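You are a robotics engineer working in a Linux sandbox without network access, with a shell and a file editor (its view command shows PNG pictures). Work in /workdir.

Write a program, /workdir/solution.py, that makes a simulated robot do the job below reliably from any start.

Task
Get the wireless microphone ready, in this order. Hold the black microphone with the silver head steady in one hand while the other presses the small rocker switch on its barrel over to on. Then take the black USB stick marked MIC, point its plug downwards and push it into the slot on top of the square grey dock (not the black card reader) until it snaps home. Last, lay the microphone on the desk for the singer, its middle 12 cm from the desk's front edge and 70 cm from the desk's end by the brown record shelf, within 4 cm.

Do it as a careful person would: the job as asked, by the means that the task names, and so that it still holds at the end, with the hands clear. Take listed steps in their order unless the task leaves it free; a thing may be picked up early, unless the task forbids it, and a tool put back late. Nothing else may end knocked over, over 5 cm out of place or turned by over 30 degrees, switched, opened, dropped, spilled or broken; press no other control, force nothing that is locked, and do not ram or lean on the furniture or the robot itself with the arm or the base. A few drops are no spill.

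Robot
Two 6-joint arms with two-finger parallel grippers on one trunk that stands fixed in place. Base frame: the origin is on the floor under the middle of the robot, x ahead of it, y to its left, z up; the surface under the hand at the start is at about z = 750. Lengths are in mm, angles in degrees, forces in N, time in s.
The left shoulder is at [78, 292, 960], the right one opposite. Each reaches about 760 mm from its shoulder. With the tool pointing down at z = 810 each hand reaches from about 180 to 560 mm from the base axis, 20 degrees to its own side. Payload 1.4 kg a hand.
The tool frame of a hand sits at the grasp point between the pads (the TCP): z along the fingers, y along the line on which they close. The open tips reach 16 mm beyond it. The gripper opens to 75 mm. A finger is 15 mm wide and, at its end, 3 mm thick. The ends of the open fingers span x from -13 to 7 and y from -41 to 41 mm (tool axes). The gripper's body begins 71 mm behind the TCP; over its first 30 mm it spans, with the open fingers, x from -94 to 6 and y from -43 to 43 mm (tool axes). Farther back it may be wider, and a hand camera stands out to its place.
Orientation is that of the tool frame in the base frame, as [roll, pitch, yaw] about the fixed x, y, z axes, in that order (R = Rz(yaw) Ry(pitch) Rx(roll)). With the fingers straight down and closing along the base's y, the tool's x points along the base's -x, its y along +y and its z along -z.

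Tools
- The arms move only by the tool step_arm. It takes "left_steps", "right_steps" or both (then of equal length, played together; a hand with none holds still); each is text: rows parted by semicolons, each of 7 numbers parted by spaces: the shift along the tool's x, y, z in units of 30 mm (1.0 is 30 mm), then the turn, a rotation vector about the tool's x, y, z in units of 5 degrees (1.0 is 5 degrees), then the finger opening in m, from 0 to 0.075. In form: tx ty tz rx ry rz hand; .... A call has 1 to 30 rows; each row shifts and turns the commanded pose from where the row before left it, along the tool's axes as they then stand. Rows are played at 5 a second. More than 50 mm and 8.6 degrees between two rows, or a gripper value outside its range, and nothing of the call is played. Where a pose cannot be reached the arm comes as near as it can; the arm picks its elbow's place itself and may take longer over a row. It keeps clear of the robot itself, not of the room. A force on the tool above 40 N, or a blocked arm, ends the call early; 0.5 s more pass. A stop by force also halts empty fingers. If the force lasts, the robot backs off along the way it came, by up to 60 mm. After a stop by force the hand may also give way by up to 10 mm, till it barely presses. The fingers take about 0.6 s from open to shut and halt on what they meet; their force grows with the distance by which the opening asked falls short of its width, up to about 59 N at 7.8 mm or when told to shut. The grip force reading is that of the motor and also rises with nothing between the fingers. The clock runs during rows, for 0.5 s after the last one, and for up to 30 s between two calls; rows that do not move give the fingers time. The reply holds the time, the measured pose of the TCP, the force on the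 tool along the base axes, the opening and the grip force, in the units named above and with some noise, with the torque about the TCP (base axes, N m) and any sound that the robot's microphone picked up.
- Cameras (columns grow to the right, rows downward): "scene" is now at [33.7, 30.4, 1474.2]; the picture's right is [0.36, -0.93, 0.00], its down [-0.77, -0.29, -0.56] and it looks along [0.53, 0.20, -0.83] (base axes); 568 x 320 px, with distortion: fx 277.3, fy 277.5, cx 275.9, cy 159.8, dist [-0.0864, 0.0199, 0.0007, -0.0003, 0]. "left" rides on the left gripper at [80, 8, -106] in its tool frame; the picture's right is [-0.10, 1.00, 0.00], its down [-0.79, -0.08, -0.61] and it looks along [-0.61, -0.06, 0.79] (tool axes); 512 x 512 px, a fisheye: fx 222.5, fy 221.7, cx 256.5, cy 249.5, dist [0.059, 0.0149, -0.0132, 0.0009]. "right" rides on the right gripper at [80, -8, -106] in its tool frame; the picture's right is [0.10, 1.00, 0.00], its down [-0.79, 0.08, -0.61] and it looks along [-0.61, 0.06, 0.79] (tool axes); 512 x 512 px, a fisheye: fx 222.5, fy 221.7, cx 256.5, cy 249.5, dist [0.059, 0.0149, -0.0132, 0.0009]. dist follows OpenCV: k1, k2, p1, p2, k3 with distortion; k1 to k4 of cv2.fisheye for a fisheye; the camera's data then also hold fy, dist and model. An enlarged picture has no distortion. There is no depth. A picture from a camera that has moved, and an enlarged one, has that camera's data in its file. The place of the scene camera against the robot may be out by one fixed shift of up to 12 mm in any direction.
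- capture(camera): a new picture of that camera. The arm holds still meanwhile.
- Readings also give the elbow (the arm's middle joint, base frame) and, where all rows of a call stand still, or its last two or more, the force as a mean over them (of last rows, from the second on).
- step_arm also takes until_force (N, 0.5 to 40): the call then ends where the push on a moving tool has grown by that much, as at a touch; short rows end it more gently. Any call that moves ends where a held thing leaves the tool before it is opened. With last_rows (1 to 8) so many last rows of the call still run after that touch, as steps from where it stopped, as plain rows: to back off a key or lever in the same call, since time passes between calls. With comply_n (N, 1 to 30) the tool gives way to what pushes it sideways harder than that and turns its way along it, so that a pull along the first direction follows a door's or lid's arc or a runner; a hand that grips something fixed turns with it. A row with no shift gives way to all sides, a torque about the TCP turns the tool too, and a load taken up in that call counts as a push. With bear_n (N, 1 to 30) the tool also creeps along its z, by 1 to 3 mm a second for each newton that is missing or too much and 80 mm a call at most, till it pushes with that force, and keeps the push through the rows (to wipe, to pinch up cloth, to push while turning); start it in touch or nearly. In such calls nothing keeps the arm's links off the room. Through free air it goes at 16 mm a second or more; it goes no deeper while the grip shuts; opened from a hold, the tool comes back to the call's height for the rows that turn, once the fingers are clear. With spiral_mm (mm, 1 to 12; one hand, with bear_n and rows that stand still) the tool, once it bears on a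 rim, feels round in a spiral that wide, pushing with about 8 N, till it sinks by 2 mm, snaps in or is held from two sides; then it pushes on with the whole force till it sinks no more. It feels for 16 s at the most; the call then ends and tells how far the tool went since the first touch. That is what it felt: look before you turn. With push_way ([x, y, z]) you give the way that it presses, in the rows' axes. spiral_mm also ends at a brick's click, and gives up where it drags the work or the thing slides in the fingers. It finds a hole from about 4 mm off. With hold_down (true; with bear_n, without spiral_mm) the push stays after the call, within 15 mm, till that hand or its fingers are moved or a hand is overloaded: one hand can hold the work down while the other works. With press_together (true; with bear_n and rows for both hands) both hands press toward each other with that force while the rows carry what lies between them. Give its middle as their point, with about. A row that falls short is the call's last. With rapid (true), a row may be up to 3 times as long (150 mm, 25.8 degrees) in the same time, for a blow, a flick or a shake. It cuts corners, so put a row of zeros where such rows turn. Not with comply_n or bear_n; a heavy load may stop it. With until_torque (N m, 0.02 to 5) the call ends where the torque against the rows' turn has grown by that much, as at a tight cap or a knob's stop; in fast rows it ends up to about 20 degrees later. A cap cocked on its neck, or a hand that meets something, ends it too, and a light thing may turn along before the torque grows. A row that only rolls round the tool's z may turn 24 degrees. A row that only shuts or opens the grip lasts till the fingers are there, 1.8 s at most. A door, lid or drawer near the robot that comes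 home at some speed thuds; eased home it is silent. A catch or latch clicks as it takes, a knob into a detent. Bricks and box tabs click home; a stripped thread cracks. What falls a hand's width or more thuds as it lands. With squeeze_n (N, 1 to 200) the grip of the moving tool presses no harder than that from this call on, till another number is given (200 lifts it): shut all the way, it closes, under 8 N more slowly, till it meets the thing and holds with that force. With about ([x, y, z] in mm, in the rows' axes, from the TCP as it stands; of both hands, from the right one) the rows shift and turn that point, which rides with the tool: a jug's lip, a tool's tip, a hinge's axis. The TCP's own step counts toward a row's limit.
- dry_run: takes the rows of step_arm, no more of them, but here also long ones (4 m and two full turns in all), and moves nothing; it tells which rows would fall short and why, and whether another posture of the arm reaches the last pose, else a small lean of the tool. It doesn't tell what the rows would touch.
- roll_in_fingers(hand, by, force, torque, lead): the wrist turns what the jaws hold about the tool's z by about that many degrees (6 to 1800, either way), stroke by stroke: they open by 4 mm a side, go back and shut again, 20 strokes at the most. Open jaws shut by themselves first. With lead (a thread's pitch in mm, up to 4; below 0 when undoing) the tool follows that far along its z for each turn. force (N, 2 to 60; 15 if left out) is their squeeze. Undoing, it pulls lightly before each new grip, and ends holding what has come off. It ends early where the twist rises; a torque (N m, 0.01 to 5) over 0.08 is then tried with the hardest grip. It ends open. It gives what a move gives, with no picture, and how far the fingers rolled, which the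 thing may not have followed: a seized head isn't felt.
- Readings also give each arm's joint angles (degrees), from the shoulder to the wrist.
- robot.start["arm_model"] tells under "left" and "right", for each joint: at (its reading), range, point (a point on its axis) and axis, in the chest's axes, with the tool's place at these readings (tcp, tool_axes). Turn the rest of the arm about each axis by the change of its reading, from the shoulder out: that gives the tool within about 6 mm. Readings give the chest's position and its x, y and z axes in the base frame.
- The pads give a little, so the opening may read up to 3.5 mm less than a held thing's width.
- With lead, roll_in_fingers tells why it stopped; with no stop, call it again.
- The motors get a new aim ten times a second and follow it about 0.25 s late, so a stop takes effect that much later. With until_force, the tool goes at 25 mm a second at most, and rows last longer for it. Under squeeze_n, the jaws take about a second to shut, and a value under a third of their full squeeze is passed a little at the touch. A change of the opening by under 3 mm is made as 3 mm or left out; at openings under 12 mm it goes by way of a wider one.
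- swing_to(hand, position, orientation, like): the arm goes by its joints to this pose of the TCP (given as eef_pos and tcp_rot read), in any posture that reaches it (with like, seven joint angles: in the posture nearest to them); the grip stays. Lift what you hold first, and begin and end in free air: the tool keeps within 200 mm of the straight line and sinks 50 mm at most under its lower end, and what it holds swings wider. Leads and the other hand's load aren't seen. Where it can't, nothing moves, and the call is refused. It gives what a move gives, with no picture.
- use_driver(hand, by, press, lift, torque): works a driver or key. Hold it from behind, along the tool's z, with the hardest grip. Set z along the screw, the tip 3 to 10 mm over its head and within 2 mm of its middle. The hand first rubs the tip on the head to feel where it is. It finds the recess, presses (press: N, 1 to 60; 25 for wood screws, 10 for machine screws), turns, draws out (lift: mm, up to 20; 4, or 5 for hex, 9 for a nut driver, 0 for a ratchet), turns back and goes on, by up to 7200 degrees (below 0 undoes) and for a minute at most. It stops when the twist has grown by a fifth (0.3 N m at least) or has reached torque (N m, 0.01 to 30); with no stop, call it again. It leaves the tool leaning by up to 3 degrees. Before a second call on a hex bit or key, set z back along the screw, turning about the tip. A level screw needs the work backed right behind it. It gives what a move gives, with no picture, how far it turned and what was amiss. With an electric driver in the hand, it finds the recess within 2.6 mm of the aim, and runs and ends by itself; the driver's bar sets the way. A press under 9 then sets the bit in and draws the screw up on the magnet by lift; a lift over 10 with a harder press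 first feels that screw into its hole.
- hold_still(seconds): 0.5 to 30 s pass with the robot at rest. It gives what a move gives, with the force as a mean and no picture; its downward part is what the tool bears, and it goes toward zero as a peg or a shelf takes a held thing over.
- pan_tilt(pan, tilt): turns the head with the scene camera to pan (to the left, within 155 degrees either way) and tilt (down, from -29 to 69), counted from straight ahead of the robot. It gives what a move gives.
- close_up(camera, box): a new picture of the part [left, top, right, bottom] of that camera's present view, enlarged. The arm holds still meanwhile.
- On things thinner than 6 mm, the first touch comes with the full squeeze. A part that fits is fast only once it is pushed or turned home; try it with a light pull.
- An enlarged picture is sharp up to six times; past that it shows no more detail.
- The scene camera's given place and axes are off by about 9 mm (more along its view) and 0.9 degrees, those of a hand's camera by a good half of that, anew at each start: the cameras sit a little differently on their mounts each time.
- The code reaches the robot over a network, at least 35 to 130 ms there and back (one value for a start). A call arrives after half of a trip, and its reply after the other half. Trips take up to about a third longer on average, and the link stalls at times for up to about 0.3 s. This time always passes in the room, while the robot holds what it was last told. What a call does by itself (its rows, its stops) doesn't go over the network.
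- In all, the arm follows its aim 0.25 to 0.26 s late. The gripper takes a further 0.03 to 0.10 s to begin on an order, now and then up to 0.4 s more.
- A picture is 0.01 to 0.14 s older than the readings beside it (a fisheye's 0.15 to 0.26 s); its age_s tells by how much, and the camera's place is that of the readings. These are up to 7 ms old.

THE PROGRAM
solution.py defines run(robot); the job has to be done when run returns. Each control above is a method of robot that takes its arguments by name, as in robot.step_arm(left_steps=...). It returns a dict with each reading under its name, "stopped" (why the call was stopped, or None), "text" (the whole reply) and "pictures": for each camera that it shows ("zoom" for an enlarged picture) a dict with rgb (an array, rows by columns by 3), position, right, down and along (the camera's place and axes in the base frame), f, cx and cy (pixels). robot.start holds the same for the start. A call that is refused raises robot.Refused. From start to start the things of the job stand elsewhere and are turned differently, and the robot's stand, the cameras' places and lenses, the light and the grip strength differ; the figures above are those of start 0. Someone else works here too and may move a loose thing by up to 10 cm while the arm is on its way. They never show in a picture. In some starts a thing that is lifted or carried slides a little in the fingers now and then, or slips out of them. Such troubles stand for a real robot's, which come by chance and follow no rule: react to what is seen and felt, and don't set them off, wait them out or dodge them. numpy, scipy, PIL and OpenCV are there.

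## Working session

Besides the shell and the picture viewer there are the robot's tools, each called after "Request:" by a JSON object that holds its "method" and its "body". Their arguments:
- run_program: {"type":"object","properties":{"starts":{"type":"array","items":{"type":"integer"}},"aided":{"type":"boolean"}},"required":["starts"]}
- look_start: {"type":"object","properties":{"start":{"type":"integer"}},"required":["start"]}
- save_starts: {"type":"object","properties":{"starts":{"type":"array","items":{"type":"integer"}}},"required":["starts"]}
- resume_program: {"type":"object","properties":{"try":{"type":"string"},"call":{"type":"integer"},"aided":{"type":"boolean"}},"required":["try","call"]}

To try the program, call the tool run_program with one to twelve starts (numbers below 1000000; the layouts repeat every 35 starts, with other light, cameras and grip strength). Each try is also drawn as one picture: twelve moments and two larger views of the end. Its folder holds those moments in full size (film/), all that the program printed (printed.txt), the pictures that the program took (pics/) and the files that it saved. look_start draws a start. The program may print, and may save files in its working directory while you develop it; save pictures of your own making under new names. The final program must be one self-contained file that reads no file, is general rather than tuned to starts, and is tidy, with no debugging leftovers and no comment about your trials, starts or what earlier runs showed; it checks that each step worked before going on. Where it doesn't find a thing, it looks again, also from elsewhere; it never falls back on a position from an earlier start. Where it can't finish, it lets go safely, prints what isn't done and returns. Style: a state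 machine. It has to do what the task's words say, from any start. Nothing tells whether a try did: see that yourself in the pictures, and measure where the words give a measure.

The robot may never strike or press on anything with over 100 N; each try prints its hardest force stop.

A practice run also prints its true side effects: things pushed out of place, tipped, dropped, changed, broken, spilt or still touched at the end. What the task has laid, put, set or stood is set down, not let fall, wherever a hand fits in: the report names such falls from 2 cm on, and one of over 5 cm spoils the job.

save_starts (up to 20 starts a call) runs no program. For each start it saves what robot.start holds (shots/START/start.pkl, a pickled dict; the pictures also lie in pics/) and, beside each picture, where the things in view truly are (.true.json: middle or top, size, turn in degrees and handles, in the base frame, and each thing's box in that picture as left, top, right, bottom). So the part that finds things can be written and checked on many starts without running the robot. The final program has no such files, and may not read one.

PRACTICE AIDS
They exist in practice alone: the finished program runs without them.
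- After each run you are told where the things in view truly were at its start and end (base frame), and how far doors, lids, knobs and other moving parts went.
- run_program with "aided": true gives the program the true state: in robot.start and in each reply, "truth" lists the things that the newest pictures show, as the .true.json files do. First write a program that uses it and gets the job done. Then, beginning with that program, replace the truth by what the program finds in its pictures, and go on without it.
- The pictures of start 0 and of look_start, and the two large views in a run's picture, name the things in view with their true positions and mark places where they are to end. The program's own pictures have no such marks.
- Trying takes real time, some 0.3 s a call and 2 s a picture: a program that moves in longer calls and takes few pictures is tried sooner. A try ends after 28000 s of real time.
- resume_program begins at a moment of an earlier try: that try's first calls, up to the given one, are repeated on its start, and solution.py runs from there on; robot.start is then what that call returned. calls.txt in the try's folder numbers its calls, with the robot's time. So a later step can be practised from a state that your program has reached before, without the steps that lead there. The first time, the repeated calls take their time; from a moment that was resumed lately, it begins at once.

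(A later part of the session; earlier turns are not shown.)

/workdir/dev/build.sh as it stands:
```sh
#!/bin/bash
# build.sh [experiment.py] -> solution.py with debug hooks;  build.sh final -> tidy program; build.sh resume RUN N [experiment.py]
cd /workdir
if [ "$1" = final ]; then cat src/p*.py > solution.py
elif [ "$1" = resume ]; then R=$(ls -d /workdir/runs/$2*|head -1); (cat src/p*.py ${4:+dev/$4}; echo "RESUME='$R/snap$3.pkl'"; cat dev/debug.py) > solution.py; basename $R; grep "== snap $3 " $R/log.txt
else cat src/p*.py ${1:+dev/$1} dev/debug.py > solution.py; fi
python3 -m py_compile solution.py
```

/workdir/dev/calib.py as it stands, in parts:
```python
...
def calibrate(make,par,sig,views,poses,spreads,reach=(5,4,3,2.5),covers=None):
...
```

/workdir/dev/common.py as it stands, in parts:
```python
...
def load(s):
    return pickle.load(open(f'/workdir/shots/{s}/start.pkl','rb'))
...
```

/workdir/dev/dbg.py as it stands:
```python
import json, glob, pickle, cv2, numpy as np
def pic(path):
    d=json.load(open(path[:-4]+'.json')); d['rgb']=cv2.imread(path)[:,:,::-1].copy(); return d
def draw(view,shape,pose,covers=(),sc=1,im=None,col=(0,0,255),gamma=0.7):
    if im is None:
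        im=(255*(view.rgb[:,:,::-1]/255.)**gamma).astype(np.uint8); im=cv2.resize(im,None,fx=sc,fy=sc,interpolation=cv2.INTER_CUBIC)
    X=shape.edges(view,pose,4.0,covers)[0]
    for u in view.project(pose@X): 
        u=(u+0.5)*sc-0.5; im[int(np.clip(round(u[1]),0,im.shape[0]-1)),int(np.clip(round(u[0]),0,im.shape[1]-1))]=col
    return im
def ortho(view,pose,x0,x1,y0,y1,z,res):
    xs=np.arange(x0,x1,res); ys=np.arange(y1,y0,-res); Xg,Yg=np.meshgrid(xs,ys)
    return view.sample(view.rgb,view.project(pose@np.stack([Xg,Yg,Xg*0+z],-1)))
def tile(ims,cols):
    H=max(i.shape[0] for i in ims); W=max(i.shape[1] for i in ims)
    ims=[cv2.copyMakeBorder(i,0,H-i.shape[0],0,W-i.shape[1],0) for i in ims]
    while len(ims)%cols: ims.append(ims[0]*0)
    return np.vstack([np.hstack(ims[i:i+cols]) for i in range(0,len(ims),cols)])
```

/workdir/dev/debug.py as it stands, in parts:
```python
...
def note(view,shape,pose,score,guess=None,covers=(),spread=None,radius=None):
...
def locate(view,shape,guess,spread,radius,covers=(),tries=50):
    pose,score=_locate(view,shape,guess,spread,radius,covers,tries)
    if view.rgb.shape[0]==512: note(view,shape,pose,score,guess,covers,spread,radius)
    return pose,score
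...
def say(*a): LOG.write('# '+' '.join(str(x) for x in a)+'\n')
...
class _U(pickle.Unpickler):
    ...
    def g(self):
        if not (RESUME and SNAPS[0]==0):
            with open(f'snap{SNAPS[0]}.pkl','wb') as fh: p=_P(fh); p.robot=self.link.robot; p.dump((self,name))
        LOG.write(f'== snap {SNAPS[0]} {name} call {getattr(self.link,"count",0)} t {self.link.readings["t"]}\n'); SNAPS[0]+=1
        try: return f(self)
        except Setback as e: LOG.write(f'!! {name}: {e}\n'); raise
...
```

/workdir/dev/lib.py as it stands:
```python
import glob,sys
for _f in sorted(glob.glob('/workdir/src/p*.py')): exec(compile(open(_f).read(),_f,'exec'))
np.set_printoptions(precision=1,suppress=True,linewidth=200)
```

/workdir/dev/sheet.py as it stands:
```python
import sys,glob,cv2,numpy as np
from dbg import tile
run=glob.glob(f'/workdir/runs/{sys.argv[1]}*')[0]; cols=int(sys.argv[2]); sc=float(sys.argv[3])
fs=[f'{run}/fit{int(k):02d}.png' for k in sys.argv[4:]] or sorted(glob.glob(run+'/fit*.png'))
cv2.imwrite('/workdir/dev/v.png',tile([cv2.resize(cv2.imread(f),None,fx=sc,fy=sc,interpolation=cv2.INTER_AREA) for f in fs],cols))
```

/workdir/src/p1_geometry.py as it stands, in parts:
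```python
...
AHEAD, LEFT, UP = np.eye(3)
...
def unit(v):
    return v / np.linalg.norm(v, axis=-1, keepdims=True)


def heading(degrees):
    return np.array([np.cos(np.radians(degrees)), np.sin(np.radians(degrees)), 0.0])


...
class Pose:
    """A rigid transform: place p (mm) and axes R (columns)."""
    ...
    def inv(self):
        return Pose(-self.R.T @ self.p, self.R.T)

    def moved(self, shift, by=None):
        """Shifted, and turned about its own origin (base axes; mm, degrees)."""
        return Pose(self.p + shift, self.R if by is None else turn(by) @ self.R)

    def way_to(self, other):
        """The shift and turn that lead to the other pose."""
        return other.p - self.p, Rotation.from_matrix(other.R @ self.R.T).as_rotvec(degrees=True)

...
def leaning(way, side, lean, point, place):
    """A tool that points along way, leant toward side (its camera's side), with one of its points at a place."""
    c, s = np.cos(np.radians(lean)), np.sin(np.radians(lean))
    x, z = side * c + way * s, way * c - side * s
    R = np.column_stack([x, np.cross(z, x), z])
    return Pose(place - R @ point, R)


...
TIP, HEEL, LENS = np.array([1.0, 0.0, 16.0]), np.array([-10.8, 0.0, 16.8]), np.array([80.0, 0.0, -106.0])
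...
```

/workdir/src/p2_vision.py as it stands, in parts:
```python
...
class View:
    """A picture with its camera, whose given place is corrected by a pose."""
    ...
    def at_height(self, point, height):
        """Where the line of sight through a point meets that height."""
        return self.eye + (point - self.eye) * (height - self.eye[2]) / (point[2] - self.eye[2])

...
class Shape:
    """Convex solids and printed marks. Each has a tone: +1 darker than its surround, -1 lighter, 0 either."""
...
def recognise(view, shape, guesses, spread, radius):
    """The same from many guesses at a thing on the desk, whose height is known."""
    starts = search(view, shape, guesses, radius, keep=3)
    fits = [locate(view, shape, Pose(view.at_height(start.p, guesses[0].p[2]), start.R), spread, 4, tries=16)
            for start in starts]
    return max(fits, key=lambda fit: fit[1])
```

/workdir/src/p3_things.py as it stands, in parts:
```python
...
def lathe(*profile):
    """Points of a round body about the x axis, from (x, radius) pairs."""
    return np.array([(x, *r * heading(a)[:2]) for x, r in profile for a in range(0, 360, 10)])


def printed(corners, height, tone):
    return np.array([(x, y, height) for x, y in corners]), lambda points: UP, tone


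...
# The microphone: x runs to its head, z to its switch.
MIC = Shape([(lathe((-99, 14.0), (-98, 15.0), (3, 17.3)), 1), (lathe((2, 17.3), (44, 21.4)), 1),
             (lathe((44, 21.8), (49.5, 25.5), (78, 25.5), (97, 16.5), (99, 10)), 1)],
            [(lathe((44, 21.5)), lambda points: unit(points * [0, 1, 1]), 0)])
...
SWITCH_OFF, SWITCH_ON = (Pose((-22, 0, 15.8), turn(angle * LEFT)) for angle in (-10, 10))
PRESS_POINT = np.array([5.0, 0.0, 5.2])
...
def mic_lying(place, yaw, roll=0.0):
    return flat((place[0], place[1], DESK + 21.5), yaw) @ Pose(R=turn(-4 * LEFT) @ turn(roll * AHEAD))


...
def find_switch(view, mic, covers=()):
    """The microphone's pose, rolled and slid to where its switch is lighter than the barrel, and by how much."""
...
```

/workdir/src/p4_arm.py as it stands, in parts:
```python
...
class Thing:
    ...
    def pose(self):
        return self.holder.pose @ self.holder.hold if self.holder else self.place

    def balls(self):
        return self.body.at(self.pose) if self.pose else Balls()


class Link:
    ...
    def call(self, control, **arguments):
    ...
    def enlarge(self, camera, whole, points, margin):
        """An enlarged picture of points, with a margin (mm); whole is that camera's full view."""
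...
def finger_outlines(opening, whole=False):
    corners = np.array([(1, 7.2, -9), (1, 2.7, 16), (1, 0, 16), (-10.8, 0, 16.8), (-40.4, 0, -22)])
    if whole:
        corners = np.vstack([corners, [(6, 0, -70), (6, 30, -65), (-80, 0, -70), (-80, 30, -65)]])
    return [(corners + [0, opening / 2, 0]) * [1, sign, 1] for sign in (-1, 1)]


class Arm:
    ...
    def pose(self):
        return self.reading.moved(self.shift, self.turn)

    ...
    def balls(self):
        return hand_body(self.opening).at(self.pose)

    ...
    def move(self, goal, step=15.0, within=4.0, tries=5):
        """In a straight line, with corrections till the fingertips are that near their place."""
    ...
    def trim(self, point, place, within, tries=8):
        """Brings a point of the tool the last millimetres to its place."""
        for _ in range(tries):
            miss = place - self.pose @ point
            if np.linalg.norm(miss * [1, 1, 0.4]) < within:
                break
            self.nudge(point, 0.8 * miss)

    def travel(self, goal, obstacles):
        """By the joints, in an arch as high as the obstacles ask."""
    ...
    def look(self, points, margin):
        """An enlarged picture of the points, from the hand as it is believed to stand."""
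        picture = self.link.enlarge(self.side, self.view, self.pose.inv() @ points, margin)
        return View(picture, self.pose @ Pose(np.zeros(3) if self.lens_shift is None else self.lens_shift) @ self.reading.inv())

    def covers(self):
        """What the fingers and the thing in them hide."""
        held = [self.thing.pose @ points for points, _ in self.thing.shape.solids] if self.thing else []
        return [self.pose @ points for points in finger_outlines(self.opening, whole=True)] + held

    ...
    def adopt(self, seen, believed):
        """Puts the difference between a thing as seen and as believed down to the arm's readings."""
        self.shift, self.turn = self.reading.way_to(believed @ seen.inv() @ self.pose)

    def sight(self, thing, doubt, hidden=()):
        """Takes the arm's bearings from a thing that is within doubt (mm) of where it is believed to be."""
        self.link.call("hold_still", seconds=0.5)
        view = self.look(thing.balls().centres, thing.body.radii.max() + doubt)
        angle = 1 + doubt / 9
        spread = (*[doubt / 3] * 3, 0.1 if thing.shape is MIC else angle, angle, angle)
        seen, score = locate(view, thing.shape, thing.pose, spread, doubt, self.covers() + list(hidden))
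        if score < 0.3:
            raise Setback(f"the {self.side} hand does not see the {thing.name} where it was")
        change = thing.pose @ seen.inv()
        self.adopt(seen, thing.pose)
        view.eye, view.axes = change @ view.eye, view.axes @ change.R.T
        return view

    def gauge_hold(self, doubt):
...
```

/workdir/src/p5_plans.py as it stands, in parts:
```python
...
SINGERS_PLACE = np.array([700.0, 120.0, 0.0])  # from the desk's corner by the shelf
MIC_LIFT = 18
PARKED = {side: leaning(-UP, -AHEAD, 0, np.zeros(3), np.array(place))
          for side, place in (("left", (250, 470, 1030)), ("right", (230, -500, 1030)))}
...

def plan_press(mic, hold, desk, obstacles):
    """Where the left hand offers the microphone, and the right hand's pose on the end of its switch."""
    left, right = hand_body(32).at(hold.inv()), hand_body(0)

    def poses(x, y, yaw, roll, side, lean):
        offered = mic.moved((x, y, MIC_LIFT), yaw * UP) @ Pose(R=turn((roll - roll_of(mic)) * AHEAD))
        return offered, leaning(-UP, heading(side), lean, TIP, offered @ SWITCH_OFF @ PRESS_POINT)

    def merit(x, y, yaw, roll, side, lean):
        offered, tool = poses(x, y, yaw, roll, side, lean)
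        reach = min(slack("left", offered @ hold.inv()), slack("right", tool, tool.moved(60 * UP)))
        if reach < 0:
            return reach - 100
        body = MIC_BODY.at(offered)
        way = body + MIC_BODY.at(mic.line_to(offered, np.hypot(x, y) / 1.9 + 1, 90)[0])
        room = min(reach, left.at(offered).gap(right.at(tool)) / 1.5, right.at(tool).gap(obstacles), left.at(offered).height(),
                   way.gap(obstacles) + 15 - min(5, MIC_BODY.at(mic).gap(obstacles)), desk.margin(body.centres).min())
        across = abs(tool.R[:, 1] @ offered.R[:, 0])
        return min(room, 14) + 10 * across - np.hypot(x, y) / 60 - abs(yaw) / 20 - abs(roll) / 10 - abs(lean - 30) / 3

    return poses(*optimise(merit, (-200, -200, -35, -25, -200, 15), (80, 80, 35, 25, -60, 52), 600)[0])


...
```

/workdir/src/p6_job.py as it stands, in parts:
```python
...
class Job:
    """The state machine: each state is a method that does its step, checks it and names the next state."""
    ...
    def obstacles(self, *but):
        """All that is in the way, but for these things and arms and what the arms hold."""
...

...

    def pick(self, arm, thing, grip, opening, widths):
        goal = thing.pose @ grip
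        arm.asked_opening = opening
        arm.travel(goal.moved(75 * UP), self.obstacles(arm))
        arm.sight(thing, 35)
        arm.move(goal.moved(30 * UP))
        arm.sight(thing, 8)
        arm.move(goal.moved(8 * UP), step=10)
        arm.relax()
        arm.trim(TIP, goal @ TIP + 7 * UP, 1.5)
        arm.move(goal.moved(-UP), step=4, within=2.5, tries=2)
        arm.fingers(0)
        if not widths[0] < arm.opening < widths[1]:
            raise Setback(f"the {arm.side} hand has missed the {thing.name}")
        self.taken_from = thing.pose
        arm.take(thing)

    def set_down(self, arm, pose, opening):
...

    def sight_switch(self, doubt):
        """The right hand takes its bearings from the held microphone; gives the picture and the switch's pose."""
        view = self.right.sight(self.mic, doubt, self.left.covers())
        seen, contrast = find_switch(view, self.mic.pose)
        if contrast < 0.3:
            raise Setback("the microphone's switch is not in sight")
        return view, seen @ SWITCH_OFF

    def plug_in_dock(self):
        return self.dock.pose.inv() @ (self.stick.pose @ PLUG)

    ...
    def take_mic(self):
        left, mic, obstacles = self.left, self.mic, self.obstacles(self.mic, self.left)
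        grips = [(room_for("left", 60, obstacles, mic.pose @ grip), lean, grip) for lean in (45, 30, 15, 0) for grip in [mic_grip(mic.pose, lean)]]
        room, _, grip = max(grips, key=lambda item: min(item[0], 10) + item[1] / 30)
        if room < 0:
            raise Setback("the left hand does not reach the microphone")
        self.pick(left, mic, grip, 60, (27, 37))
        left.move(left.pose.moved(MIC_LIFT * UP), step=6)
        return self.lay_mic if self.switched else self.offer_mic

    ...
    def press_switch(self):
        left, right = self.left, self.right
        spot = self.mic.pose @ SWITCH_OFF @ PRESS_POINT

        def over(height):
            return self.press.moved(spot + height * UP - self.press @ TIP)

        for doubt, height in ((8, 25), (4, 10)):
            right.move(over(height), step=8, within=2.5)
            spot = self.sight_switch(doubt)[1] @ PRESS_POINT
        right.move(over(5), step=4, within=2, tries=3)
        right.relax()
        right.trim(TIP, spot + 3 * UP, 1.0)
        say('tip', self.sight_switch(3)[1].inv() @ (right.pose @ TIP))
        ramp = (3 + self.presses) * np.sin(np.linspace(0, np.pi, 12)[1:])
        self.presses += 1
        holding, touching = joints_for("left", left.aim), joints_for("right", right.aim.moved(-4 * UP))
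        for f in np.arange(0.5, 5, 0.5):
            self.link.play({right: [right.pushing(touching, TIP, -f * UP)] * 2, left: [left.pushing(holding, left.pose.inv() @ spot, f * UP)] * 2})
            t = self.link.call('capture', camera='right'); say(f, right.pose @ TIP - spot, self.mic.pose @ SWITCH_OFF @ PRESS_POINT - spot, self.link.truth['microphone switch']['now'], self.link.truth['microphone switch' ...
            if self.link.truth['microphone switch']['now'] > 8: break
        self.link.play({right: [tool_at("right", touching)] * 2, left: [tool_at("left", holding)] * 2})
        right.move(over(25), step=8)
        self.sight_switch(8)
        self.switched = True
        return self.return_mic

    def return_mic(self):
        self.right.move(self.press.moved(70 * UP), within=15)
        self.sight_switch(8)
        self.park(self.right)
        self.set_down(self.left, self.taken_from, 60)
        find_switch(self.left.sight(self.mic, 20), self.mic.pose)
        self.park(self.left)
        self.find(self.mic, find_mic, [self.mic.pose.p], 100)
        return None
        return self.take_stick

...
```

View /workdir/dev/v.png

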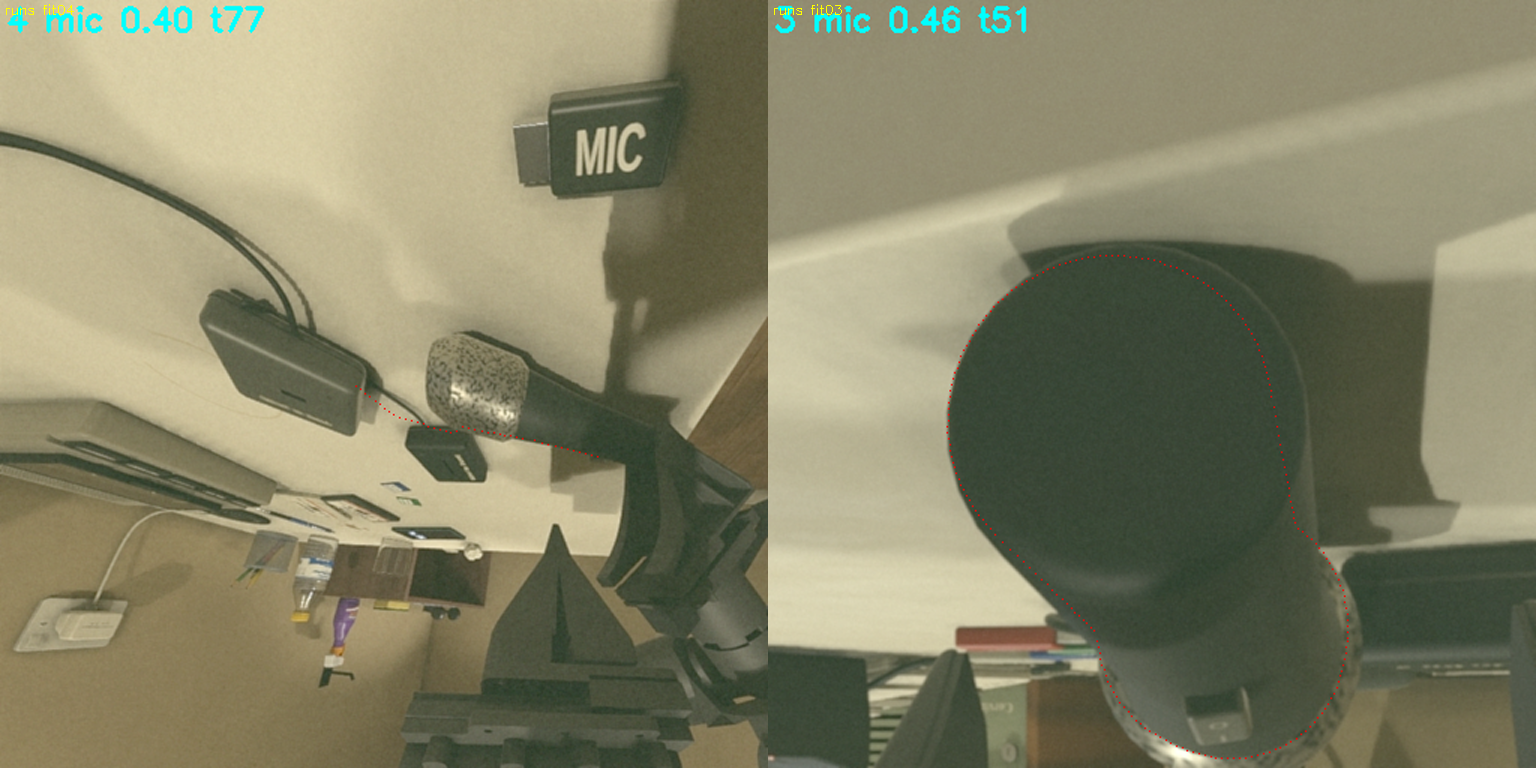

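```bash
cd /workdir/dev && cat > t9.py <<'E'
from calib import *
import pickle
from dbg import *
def make(p):
    xt,r0,x1,r1,x2,r2,r3,x4,r4,x5,x6,r6,x7,r7,c=p
    return Shape([(lathe((xt,r0-c),(xt+0.3*c,r0-0.3*c),(xt+c,r0),(x1,r1)),1),(lathe((x1-1,r1),(x2,r2)),1),(lathe((x2,r3),(x4,r4),(x5,r4),(x6,r6),(x7,r7)),1)],[(lathe((x2,r2)),lambda points: unit(points*[0,1,1]),0)])
P=[-98.5,16.5,3,17.6,44,21.4,21.8,49.5,25.5,78,97,16.5,98.5,10,1.5]
V=[];Q=[];S=[];C=[]
for s in range(1,13,2):
    T,R=pickle.load(open(f'../runs/005_start{s}/log.pkl','rb')); v=View(R[1]['pictures']['zoom']); m=np.array(T['wireless microphone']['centre'])
    M,sc=recognise(v,make(P),[mic_lying(m,y) for y in range(-80,-60,4)],(20,20,6,.1,1.5,4),40); V.append(v); Q.append(Pose(v.at_height(M.p,771.5),M.R)); S.append(np.array((20,20,6,.1,1.5,4))); C.append(())
for run,ks in (('011',(2,3,14)),('028',(2,3,4))):
    F=pickle.load(open(f'../runs/{run}_start0/fits.pkl','rb'))
    for k in ks:
        f=F[k]; v=View(f['pic']); cv=f['covers'][:4]; sp=np.array((8,8,8,.1,4,4)); g=Pose(*f['guess'])
        if k==4: g=g.moved((0,0,-8),5*g.R[:,1])
        M,sc=locate(v,make(P),g,sp,35,cv); print(run,k,sc,g.way_to(M)); V.append(v);Q.append(M);S.append(sp);C.append(cv)
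par,Q2=calibrate(make,P,[1,1.5,6,1,3,1,1,3,.2,4,3,3,1,4,1],V,Q,S,reach=(12,8,6,4,3,2.5),covers=C)
cv2.imwrite('v.png',tile([draw(V[i],make(par),Q2[i],C[i]) for i in (0,6,7,9,10,11)],3))
E
python3 t9.py
```

```text
011 2 0.7213662935225345 (array([ 7.3, 11.7, -4.1]), array([-0.4, -0.3, -2.3]))
011 3 0.6565625736429372 (array([-3.6,  1.5, -4.8]), array([-2.1, -0.8, -0.2]))
011 14 0.6908840450548357 (array([ 3.9,  2.8, -5.7]), array([-4.4, -1.7, -1. ]))
028 2 0.7211232045863537 (array([ 5.5, 17.7, -2.9]), array([-1.1, -0.5, -1.8]))
028 3 0.5989567068613828 (array([-5.7, -1.1, -5.6]), array([ 6.3,  2.3, -0.9]))
028 4 0.5273312690646149 (array([-8.1, 35.5,  9.1]), array([-1.9, -0.8,  1.2]))
0 [-99.15, 15.96, 1.68, 17.95, 44.26, 22.9, 24.34, 53.13, 26.08, 77.58, 97.01, 15.79, 99.34, 8.98, 3.14] 0.852
1 [-98.88, 15.91, 1.35, 18.04, 44.43, 22.97, 24.46, 51.89, 26.16, 76.28, 96.69, 15.53, 99.64, 6.04, 3.34] 0.659
2 [-98.85, 15.89, 1.51, 18.17, 44.37, 22.89, 24.53, 51.13, 26.19, 75.74, 95.78, 15.4, 99.0, 6.22, 2.99] 0.499
3 [-98.59, 15.92, 1.96, 18.26, 44.68, 22.87, 24.6, 51.03, 26.23, 75.88, 95.74, 14.75, 98.45, 8.0, 2.76] 0.394
4 [-98.4, 15.94, 2.3, 18.32, 44.99, 22.84, 24.22, 50.8, 26.27, 75.95, 96.18, 14.31, 97.92, 10.17, 2.56] 0.353
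5 [-98.2, 15.95, 2.57, 18.35, 45.25, 22.81, 23.25, 50.39, 26.28, 76.1, 96.18, 14.32, 97.87, 10.43, 2.52] 0.323
```

View /workdir/dev/v.png

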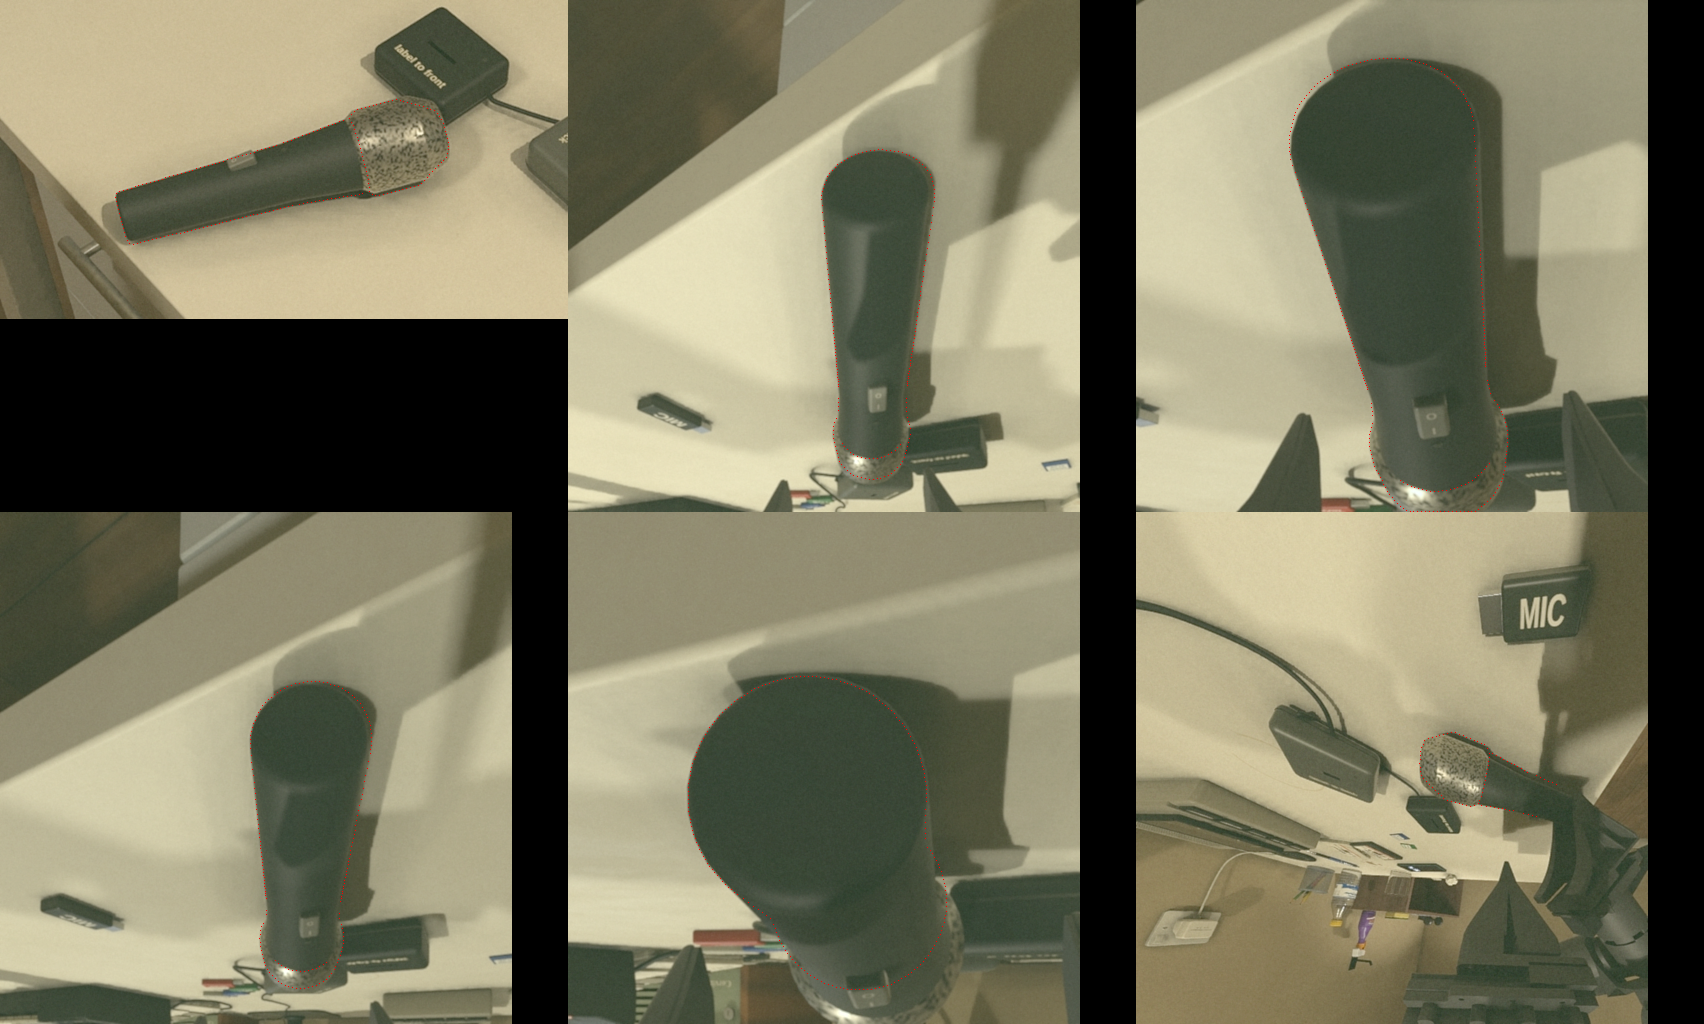

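```bash
cd /workdir && cat > dev/ed.py <<'E'
import glob
def sub(part,old,new):
    path=glob.glob(f'/workdir/src/p{part}*.py')[0] if isinstance(part,int) else part
    s=open(path).read(); assert s.count(old)==1,(path,old,s.count(old)); open(path,'w').write(s.replace(old,new))
def between(part,first,last,new):
    path=glob.glob(f'/workdir/src/p{part}*.py')[0] if isinstance(part,int) else part
    s=open(path).read(); a=s.index(first); b=s.index(last,a+1) if last else len(s); open(path,'w').write(s[:a]+new+s[b:])
E
cat > dev/last.sh <<'E'
#!/bin/bash
# last.sh [cols scale fits...]: summary of the newest run, and its sheet in dev/v.png
cd /workdir; R=$(ls -d runs/*|tail -1); echo $R; tail -3 $R/printed.txt | cut -c1-200; grep -v '^[0-9]' $R/log.txt | cut -c1-220
[ -n "$1" ] && python3 dev/sheet.py $(basename $R) "$@"
E
chmod +x dev/last.sh; cd dev; python3 - <<'E'
from ed import *
between(3,'MIC = Shape(','MIC_BODY','''MIC = Shape([(lathe((-98, 13.2), (-97.3, 14.8), (-95.5, 15.6), (3, 17.8)), 1), (lathe((2, 17.8), (45, 22.1)), 1),
             (lathe((45, 22.6), (50, 25.5), (76.5, 25.5), (96, 14.5), (98, 10)), 1)],
            [(lathe((45, 22.1)), lambda points: unit(points * [0, 1, 1]), 0)])
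''')
sub(4,'''        change = thing.pose @ seen.inv()
        self.adopt(seen, thing.pose)
        view.eye, view.axes = change @ view.eye, view.axes @ change.R.T
        return view
''','''        self.adopt(seen, thing.pose)
''')
between(6,'    def sight_switch','    def plug_in_dock','''    def sight_switch(self, doubt):
        """The right hand takes its bearings from the held microphone; gives the switch's pose."""
        self.right.sight(self.mic, doubt, self.left.covers()[:2])
        view = self.right.look((self.mic.pose @ SWITCH_OFF).p[None], 28)
        seen, contrast = find_switch(view, self.mic.pose)
        t = self.link.truth; say(t['wireless microphone']['centre'], t['wireless microphone']['tilt'], self.mic.pose.p, self.mic.pose.R[:, 0])
        return (seen if contrast > 0.3 else self.mic.pose) @ SWITCH_OFF

''')
sub(6,'self.sight_switch(doubt)[1] @','self.sight_switch(doubt) @')
sub(6,'self.sight_switch(3)[1].inv()','self.sight_switch(3).inv()')
sub(6,'find_switch(self.left.sight(self.mic, 20), self.mic.pose)','self.left.sight(self.mic, 20); find_switch(self.left.look((self.mic.pose @ SWITCH_OFF).p[None], 28), self.mic.pose)')
sub(6,'''        arm.travel(goal.moved(75 * UP), self.obstacles(arm))
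        arm.sight(thing, 35)
        arm.move(goal.moved(30 * UP))
''','''        arm.travel(goal.moved((height + 45) * UP), self.obstacles(arm))
        arm.sight(thing, 35)
        arm.move(goal.moved(height * UP))
''')
sub(6,'def pick(self, arm, thing, grip, opening, widths):','def pick(self, arm, thing, grip, opening, widths, height=30):')
sub(6,'''60, (27, 37))
        left.move(left.pose.moved(MIC_LIFT * UP), step=6)''','''60, (27, 37), 65)
        left.move(lifted(self.taken_from) @ left.hold.inv(), step=6)''')
sub(6,"say('tip',","note(left.look(spot[None], 30), Shape([(p, 1) for p in finger_outlines(0)]), right.pose, 0); say('tip',")
sub(6,"right.trim(TIP, spot + 3 * UP, 1.0)","right.trim(TIP, spot + 4 * UP, 1.0)")
sub(5,'MIC_LIFT = 18\n','')
sub(5,'def plan_press(','''def lifted(mic):
    """Just off the desk; the head is held higher, as it sags."""
    return mic.moved(24 * UP, -6 * np.cross(UP, mic.R[:, 0]))


def plan_press(''')
sub(5,'mic.moved((x, y, MIC_LIFT), yaw * UP) @','mic.moved((x, y, 0), yaw * UP) @')
sub(5,'''        return offered, leaning(-UP, heading(side), lean, TIP, offered @ SWITCH_OFF @ PRESS_POINT)''','''        offered = lifted(offered)
        return offered, leaning(-UP, heading(side), lean, TIP, offered @ SWITCH_OFF @ PRESS_POINT)''')
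E
./build.sh
```

```text
(no output)
```

Request:
{"method": "run_program", "body": {"starts": [0], "aided": true}}

```text
start 0: the program ran to its end; ended at 139 s after 99 calls; force stops 0; side effects: none; picture: runs/029_start0/film.png
truly, at the start (base frame, mm): wireless microphone middle [557.0, 137.0, 772.0], turned -135.0 degrees; microphone switch middle [552.0, 159.0, 787.0], turned to -10.0 degrees (shut -10.0, open 10.0); usb dock middle [638.0, -63.0, 766.0], turned 92.0 degrees; desk front top [173.0, -315.0, 750.0], turned -135.0 degrees; pitch wheel middle [417.0, -368.0, 790.0], turned to -0.0 degrees (shut -40.0, open 40.0); modulation wheel middle [396.0, -389.0, 790.0], turned to -0.0 degrees (shut 0.0, open 80.0); volume slider middle [374.0, -412.0, 813.0], slid to 22.0 (shut 0.0, open 44.0); octave down button middle [461.0, -409.0, 807.0], slid to -0.0 (shut 0.0, open 2.0); octave up button middle [440.0, -431.0, 807.0], slid to -0.0 (shut 0.0, open 2.0); first octave c key middle [358.0, -442.0, 799.0], turned to -0.0 degrees (shut 0.0, open 3.0); midi keyboard power switch middle [418.0, -454.0, 808.0], turned to 10.0 degrees (shut -10.0, open 10.0); first octave d key middle [341.0, -462.0, 799.0], turned to -0.0 degrees (shut 0.0, open 3.0); first octave c sharp key middle [373.0, -473.0, 804.0], turned to -0.0 degrees (shut 0.0, open 3.0); first octave e key middle [322.0, -480.0, 799.0], turned to -0.0 degrees (shut 0.0, open 3.0); first octave d sharp key middle [353.0, -494.0, 804.0], turned to -0.0 degrees (shut 0.0, open 3.0); first octave f key middle [307.0, -493.0, 799.0], turned to -0.0 degrees (shut 0.0, open 3.0)
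truly, at the end (base frame, mm): wireless microphone middle [562.0, 131.0, 772.0], turned -31.0 degrees; microphone switch middle [554.0, 153.0, 788.0], turned to -10.0 degrees (shut -10.0, open 10.0); usb dock middle [638.0, -63.0, 766.0], turned 92.0 degrees; desk front top [173.0, -315.0, 750.0], turned -135.0 degrees; first octave b key middle [254.0, -548.0, 799.0], turned to -0.0 degrees (shut 0.0, open 3.0); first octave a key middle [273.0, -531.0, 799.0], turned to -0.0 degrees (shut 0.0, open 3.0); second octave c key middle [242.0, -563.0, 799.0], turned to -0.0 degrees (shut 0.0, open 3.0); first octave g key middle [291.0, -512.0, 799.0], turned to -0.0 degrees (shut 0.0, open 3.0); first octave a sharp key middle [286.0, -564.0, 804.0], turned to -0.0 degrees (shut 0.0, open 3.0); first octave g sharp key middle [305.0, -544.0, 804.0], turned to -0.0 degrees (shut 0.0, open 3.0); first octave f key middle [307.0, -493.0, 799.0], turned to -0.0 degrees (shut 0.0, open 3.0); second octave d key middle [224.0, -583.0, 799.0], turned to -0.0 degrees (shut 0.0, open 3.0); second octave c sharp key middle [257.0, -594.0, 804.0], turned to -0.0 degrees (shut 0.0, open 3.0); first octave f sharp key middle [324.0, -524.0, 804.0], turned to -0.0 degrees (shut 0.0, open 3.0); first octave e key middle [322.0, -480.0, 799.0], turned to -0.0 degrees (shut 0.0, open 3.0); second octave e key middle [205.0, -601.0, 799.0], turned to -0.0 degrees (shut 0.0, open 3.0)
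truly, parts that move: microphone switch turns from -10 (shut) to 10 (open) degrees: -10 at the start, -10 to -10 on the way, -10 at the end; pitch wheel turns from -40 (shut) to 40 (open) degrees: -0 at the start, -0 to -0 on the way, -0 at the end; modulation wheel turns from 0 (shut) to 80 (open) degrees: -0 at the start, -0 to -0 on the way, -0 at the end; volume slider slides from 0 (shut) to 44 (open) mm: 22 at the start, 22 to 22 on the way, 22 at the end; octave down button slides from 0 (shut) to 2 (open) mm: -0 at the start, -0 to -0 on the way, -0 at the end; octave up button slides from 0 (shut) to 2 (open) mm: -0 at the start, -0 to -0 on the way, -0 at the end; first octave c key turns from 0 (shut) to 3 (open) degrees: -0 at the start, -0 to -0 on the way, -0 at the end; midi keyboard power switch turns from -10 (shut) to 10 (open) degrees: 10 at the start, 10 to 10 on the way, 10 at the end
```

```bash
cd /workdir && dev/last.sh 5 0.6 2 3 4 5 6 7 8 9 10 11 12 13 14 15 16 18 
```

```text
runs/029_start0
== snap 0 clear_hands call 0 t 0.0
== snap 1 survey call 3 t 9.2
== snap 2 gauge_cameras call 9 t 11.6
   fit 0 other 0.58 [-6.   1.4  3.8] [-0.  -0.   0.1]
   fit 1 other 0.57 [3.  0.8 2.1] [ 0.1 -0.1  0. ]
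== snap 3 take_mic call 17 t 38.4
   fit 2 mic 0.72 [16.4  4.8 -4.7] [ 1.3  0.4 -0.9]
   fit 3 mic 0.56 [-6.9  1.6  0. ] [-1.5 -0.5  0.5]
== snap 4 offer_mic call 32 t 63.1
   fit 4 mic 0.80 [-1.8 25.7 -4.1] [5.2 2.5 1.6]
   fit 5 rocker 1.95 [ 8.7  1.  -1.9] [-12.1  29.1  -5.6]
# [508.0, 62.0, 781.0] 86 [501.6  35.7 792.5] [ 0.4 -0.9  0.2]
== snap 5 press_switch call 39 t 75.9
   fit 6 mic 0.41 [-1.1  4.3  0.5] [ 1.3  0.4 -0.7]
   fit 7 rocker 0.93 [ 3.8  7.7 -2.3] [-9.1 21.8 -4.2]
# [508.0, 62.0, 780.0] 86 [501.4  35.9 792.5] [ 0.4 -0.9  0.2]
   fit 8 mic 0.37 [ 0.1  1.9 -0.6] [-0.7  0.2  2.3]
   fit 9 rocker 0.16 [ 6.6 -1.7 -0.2] [-7.5 18.2 -3.5]
# [507.0, 62.0, 780.0] 86 [501.   35.7 792.4] [ 0.4 -0.9  0.2]
   fit 11 mic 0.42 [ 0.1 -0.2  0.4] [ 0.9  0.2 -0.8]
   fit 12 rocker 1.05 [ 2.8  7.4 -2. ] [-7.5 18.2 -3.5]
# [507.0, 62.0, 780.0] 87 [500.8  35.6 792.4] [ 0.4 -0.9  0.2]
# tip [11.1 -8.3  5.2]
# 0.5 [-1.4  0.6  3.4] [ 1.2 -0.   1.3] -10.0 [503.0, 84.0, 797.0] 
# 1.0 [-3.  -2.  -0.9] [ 1.9 -0.8  2.3] -10.0 [504.0, 84.0, 797.0] 
# 1.5 [-4.1 -2.7  0.1] [ 1.2 -1.3  3.9] -10.0 [503.0, 82.0, 799.0] 
# 2.0 [-5.2 -3.5 -0.5] [ 1.9 -2.2  5.2] -10.0 [504.0, 82.0, 800.0] 
# 2.5 [-5.3 -3.7 -1. ] [ 4.3 -3.1  7.8] -10.0 [507.0, 82.0, 802.0] 
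# 3.0 [-7.6 -5.2 -3.9] [ 4.9 -4.3 11. ] -10.0 [508.0, 80.0, 805.0] 
# 3.5 [-7.4 -5.5 -4.6] [ 5.9 -4.7 13.7] -10.0 [508.0, 79.0, 808.0] 
# 4.0 [-9.  -6.7 -6.7] [ 7.4 -6.1 17.2] -10.0 [510.0, 78.0, 811.0] 
# 4.5 [-10.9  -9.1 -11.4] [10.2 -8.3 23.8] -10.0 [514.0, 76.0, 818.0] 
   fit 13 mic 0.41 [-2.5  7.  -7. ] [2.  1.2 1.7]
   fit 14 rocker 3.81 [ -7.5 -14.6 -23.3] [  46.  -112.6   24. ]
# [514.0, 59.0, 789.0] 86 [506.7  32.8 802.2] [ 0.4 -0.9  0.2]
== snap 6 return_mic call 84 t 111.9
   fit 15 mic 0.49 [ 2.7 -1.6  5.7] [-0.7 -0.5 -1. ]
   fit 16 rocker 3.48 [ -9.4 -12.9 -21.9] [  43.2 -105.3   22.4]
# [513.0, 59.0, 789.0] 86 [506.6  32.9 802. ] [ 0.4 -0.9  0.2]
   fit 17 mic 0.70 [6.2 0.  2.8] [ 0.1 -0.2 -2.4]
   fit 18 rocker 0.02 [ 9.1  9.2 -5.7] [-16.3  45.   -3.8]
```

View /workdir/dev/v.png

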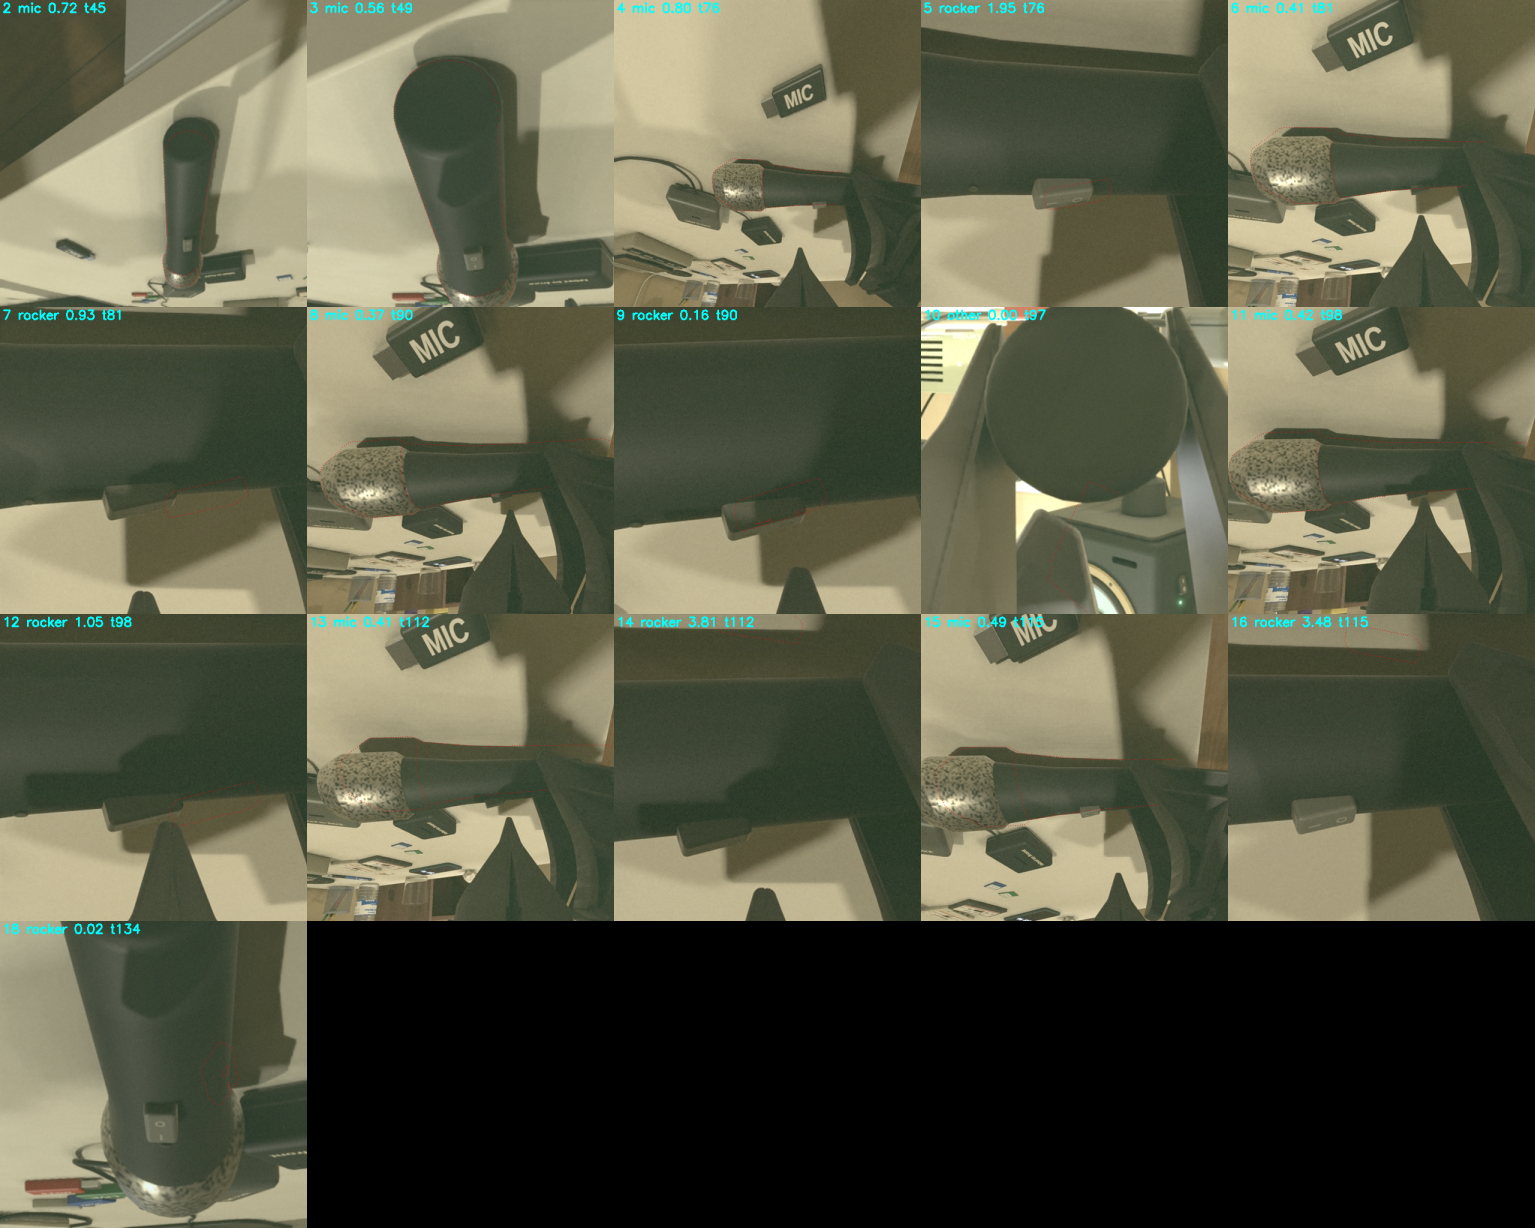

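```bash
cd /workdir
cat > dev/e10.py <<'E'

def take_mic(self):
    left,mic,link=self.left,self.mic,self.link
    def tr(tag):
        link.call('capture',camera='left'); link.call('capture',camera='scene'); t=link.truth; m,s=t['wireless microphone'],t.get('microphone switch')
        say(tag,m['centre'],m['tilt'],'sw',np.array(s['centre'])-m['centre'],'believed',mic.pose.p,round(np.degrees(np.arcsin(mic.pose.R[2,0])),1),'open',left.opening)
    for lean,along,depth in ((45,-76,10),(45,-76,14),(45,-62,14),(30,-62,14)):
        grip=leaning(-UP,-AHEAD,lean,TIP,np.array([along,0,-depth]))
        self.pick(left,mic,grip,60,(27,37),65); say(lean,along,depth); tr('gripped')
        for h in (20,45):
            left.move(self.taken_from.moved(h*UP)@left.hold.inv(),step=6); tr(h)
        link.call('hold_still',seconds=15); tr('later'); note(left.look(mic.balls().centres,30),MIC,mic.pose,0)
        note(View(link.enlarge('scene',self.whole,mic.balls().centres,40)),MIC,mic.pose,0)
        self.set_down(left,self.taken_from,60); tr('down')
Job.take_mic=take_mic
E
dev/build.sh resume 029 3 e10.py
```

```text
029_start0
== snap 3 take_mic call 17 t 38.4
```

Request:
{"method": "resume_program", "body": {"try": "029_start0", "call": 17, "aided": true}}

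```text
start 0: the program ran to its end; ended at 235 s after 137 calls; force stops 0; side effects: none; picture: runs/030_start0/film.png
truly, at the start (base frame, mm): wireless microphone middle [557.0, 137.0, 772.0], turned -135.0 degrees; microphone switch middle [552.0, 159.0, 787.0], turned to -10.0 degrees (shut -10.0, open 10.0); usb dock middle [638.0, -63.0, 766.0], turned 92.0 degrees; desk front top [173.0, -315.0, 750.0], turned -135.0 degrees; pitch wheel middle [417.0, -368.0, 790.0], turned to -0.0 degrees (shut -40.0, open 40.0); modulation wheel middle [396.0, -389.0, 790.0], turned to -0.0 degrees (shut 0.0, open 80.0); volume slider middle [374.0, -412.0, 813.0], slid to 22.0 (shut 0.0, open 44.0); octave down button middle [461.0, -409.0, 807.0], slid to -0.0 (shut 0.0, open 2.0); octave up button middle [440.0, -431.0, 807.0], slid to -0.0 (shut 0.0, open 2.0); first octave c key middle [358.0, -442.0, 799.0], turned to -0.0 degrees (shut 0.0, open 3.0); midi keyboard power switch middle [418.0, -454.0, 808.0], turned to 10.0 degrees (shut -10.0, open 10.0); first octave d key middle [341.0, -462.0, 799.0], turned to -0.0 degrees (shut 0.0, open 3.0); first octave c sharp key middle [373.0, -473.0, 804.0], turned to -0.0 degrees (shut 0.0, open 3.0); first octave e key middle [322.0, -480.0, 799.0], turned to -0.0 degrees (shut 0.0, open 3.0); first octave d sharp key middle [353.0, -494.0, 804.0], turned to -0.0 degrees (shut 0.0, open 3.0); first octave f key middle [307.0, -493.0, 799.0], turned to -0.0 degrees (shut 0.0, open 3.0)
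truly, at the end (base frame, mm): wireless microphone middle [529.0, 117.0, 772.0], turned 7.0 degrees; microphone switch middle [519.0, 138.0, 756.0], turned to -10.0 degrees (shut -10.0, open 10.0); usb dock middle [638.0, -63.0, 766.0], turned 92.0 degrees; desk front top [173.0, -315.0, 750.0], turned -135.0 degrees; card reader middle [660.0, 50.0, 763.0], turned -135.0 degrees; microphone receiver middle [445.0, 21.0, 754.0], turned -135.0 degrees; reader cord middle [623.0, -37.0, 755.0]; first octave b key middle [254.0, -548.0, 799.0], turned to -0.0 degrees (shut 0.0, open 3.0); first octave a key middle [273.0, -531.0, 799.0], turned to -0.0 degrees (shut 0.0, open 3.0); second octave c key middle [242.0, -563.0, 799.0], turned to -0.0 degrees (shut 0.0, open 3.0); first octave g key middle [291.0, -512.0, 799.0], turned to -0.0 degrees (shut 0.0, open 3.0); first octave a sharp key middle [286.0, -564.0, 804.0], turned to -0.0 degrees (shut 0.0, open 3.0); first octave g sharp key middle [305.0, -544.0, 804.0], turned to -0.0 degrees (shut 0.0, open 3.0); second octave d key middle [224.0, -583.0, 799.0], turned to -0.0 degrees (shut 0.0, open 3.0); second octave c sharp key middle [257.0, -594.0, 804.0], turned to -0.0 degrees (shut 0.0, open 3.0); first octave f key middle [307.0, -493.0, 799.0], turned to -0.0 degrees (shut 0.0, open 3.0)
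truly, parts that move: microphone switch turns from -10 (shut) to 10 (open) degrees: -10 at the start, -10 to -10 on the way, -10 at the end; pitch wheel turns from -40 (shut) to 40 (open) degrees: -0 at the start, -0 to -0 on the way, -0 at the end; modulation wheel turns from 0 (shut) to 80 (open) degrees: -0 at the start, -0 to -0 on the way, -0 at the end; volume slider slides from 0 (shut) to 44 (open) mm: 22 at the start, 22 to 22 on the way, 22 at the end; octave down button slides from 0 (shut) to 2 (open) mm: -0 at the start, -0 to -0 on the way, -0 at the end; octave up button slides from 0 (shut) to 2 (open) mm: -0 at the start, -0 to -0 on the way, -0 at the end; first octave c key turns from 0 (shut) to 3 (open) degrees: -0 at the start, -0 to -0 on the way, -0 at the end; midi keyboard power switch turns from -10 (shut) to 10 (open) degrees: 10 at the start, 10 to 10 on the way, 10 at the end
```

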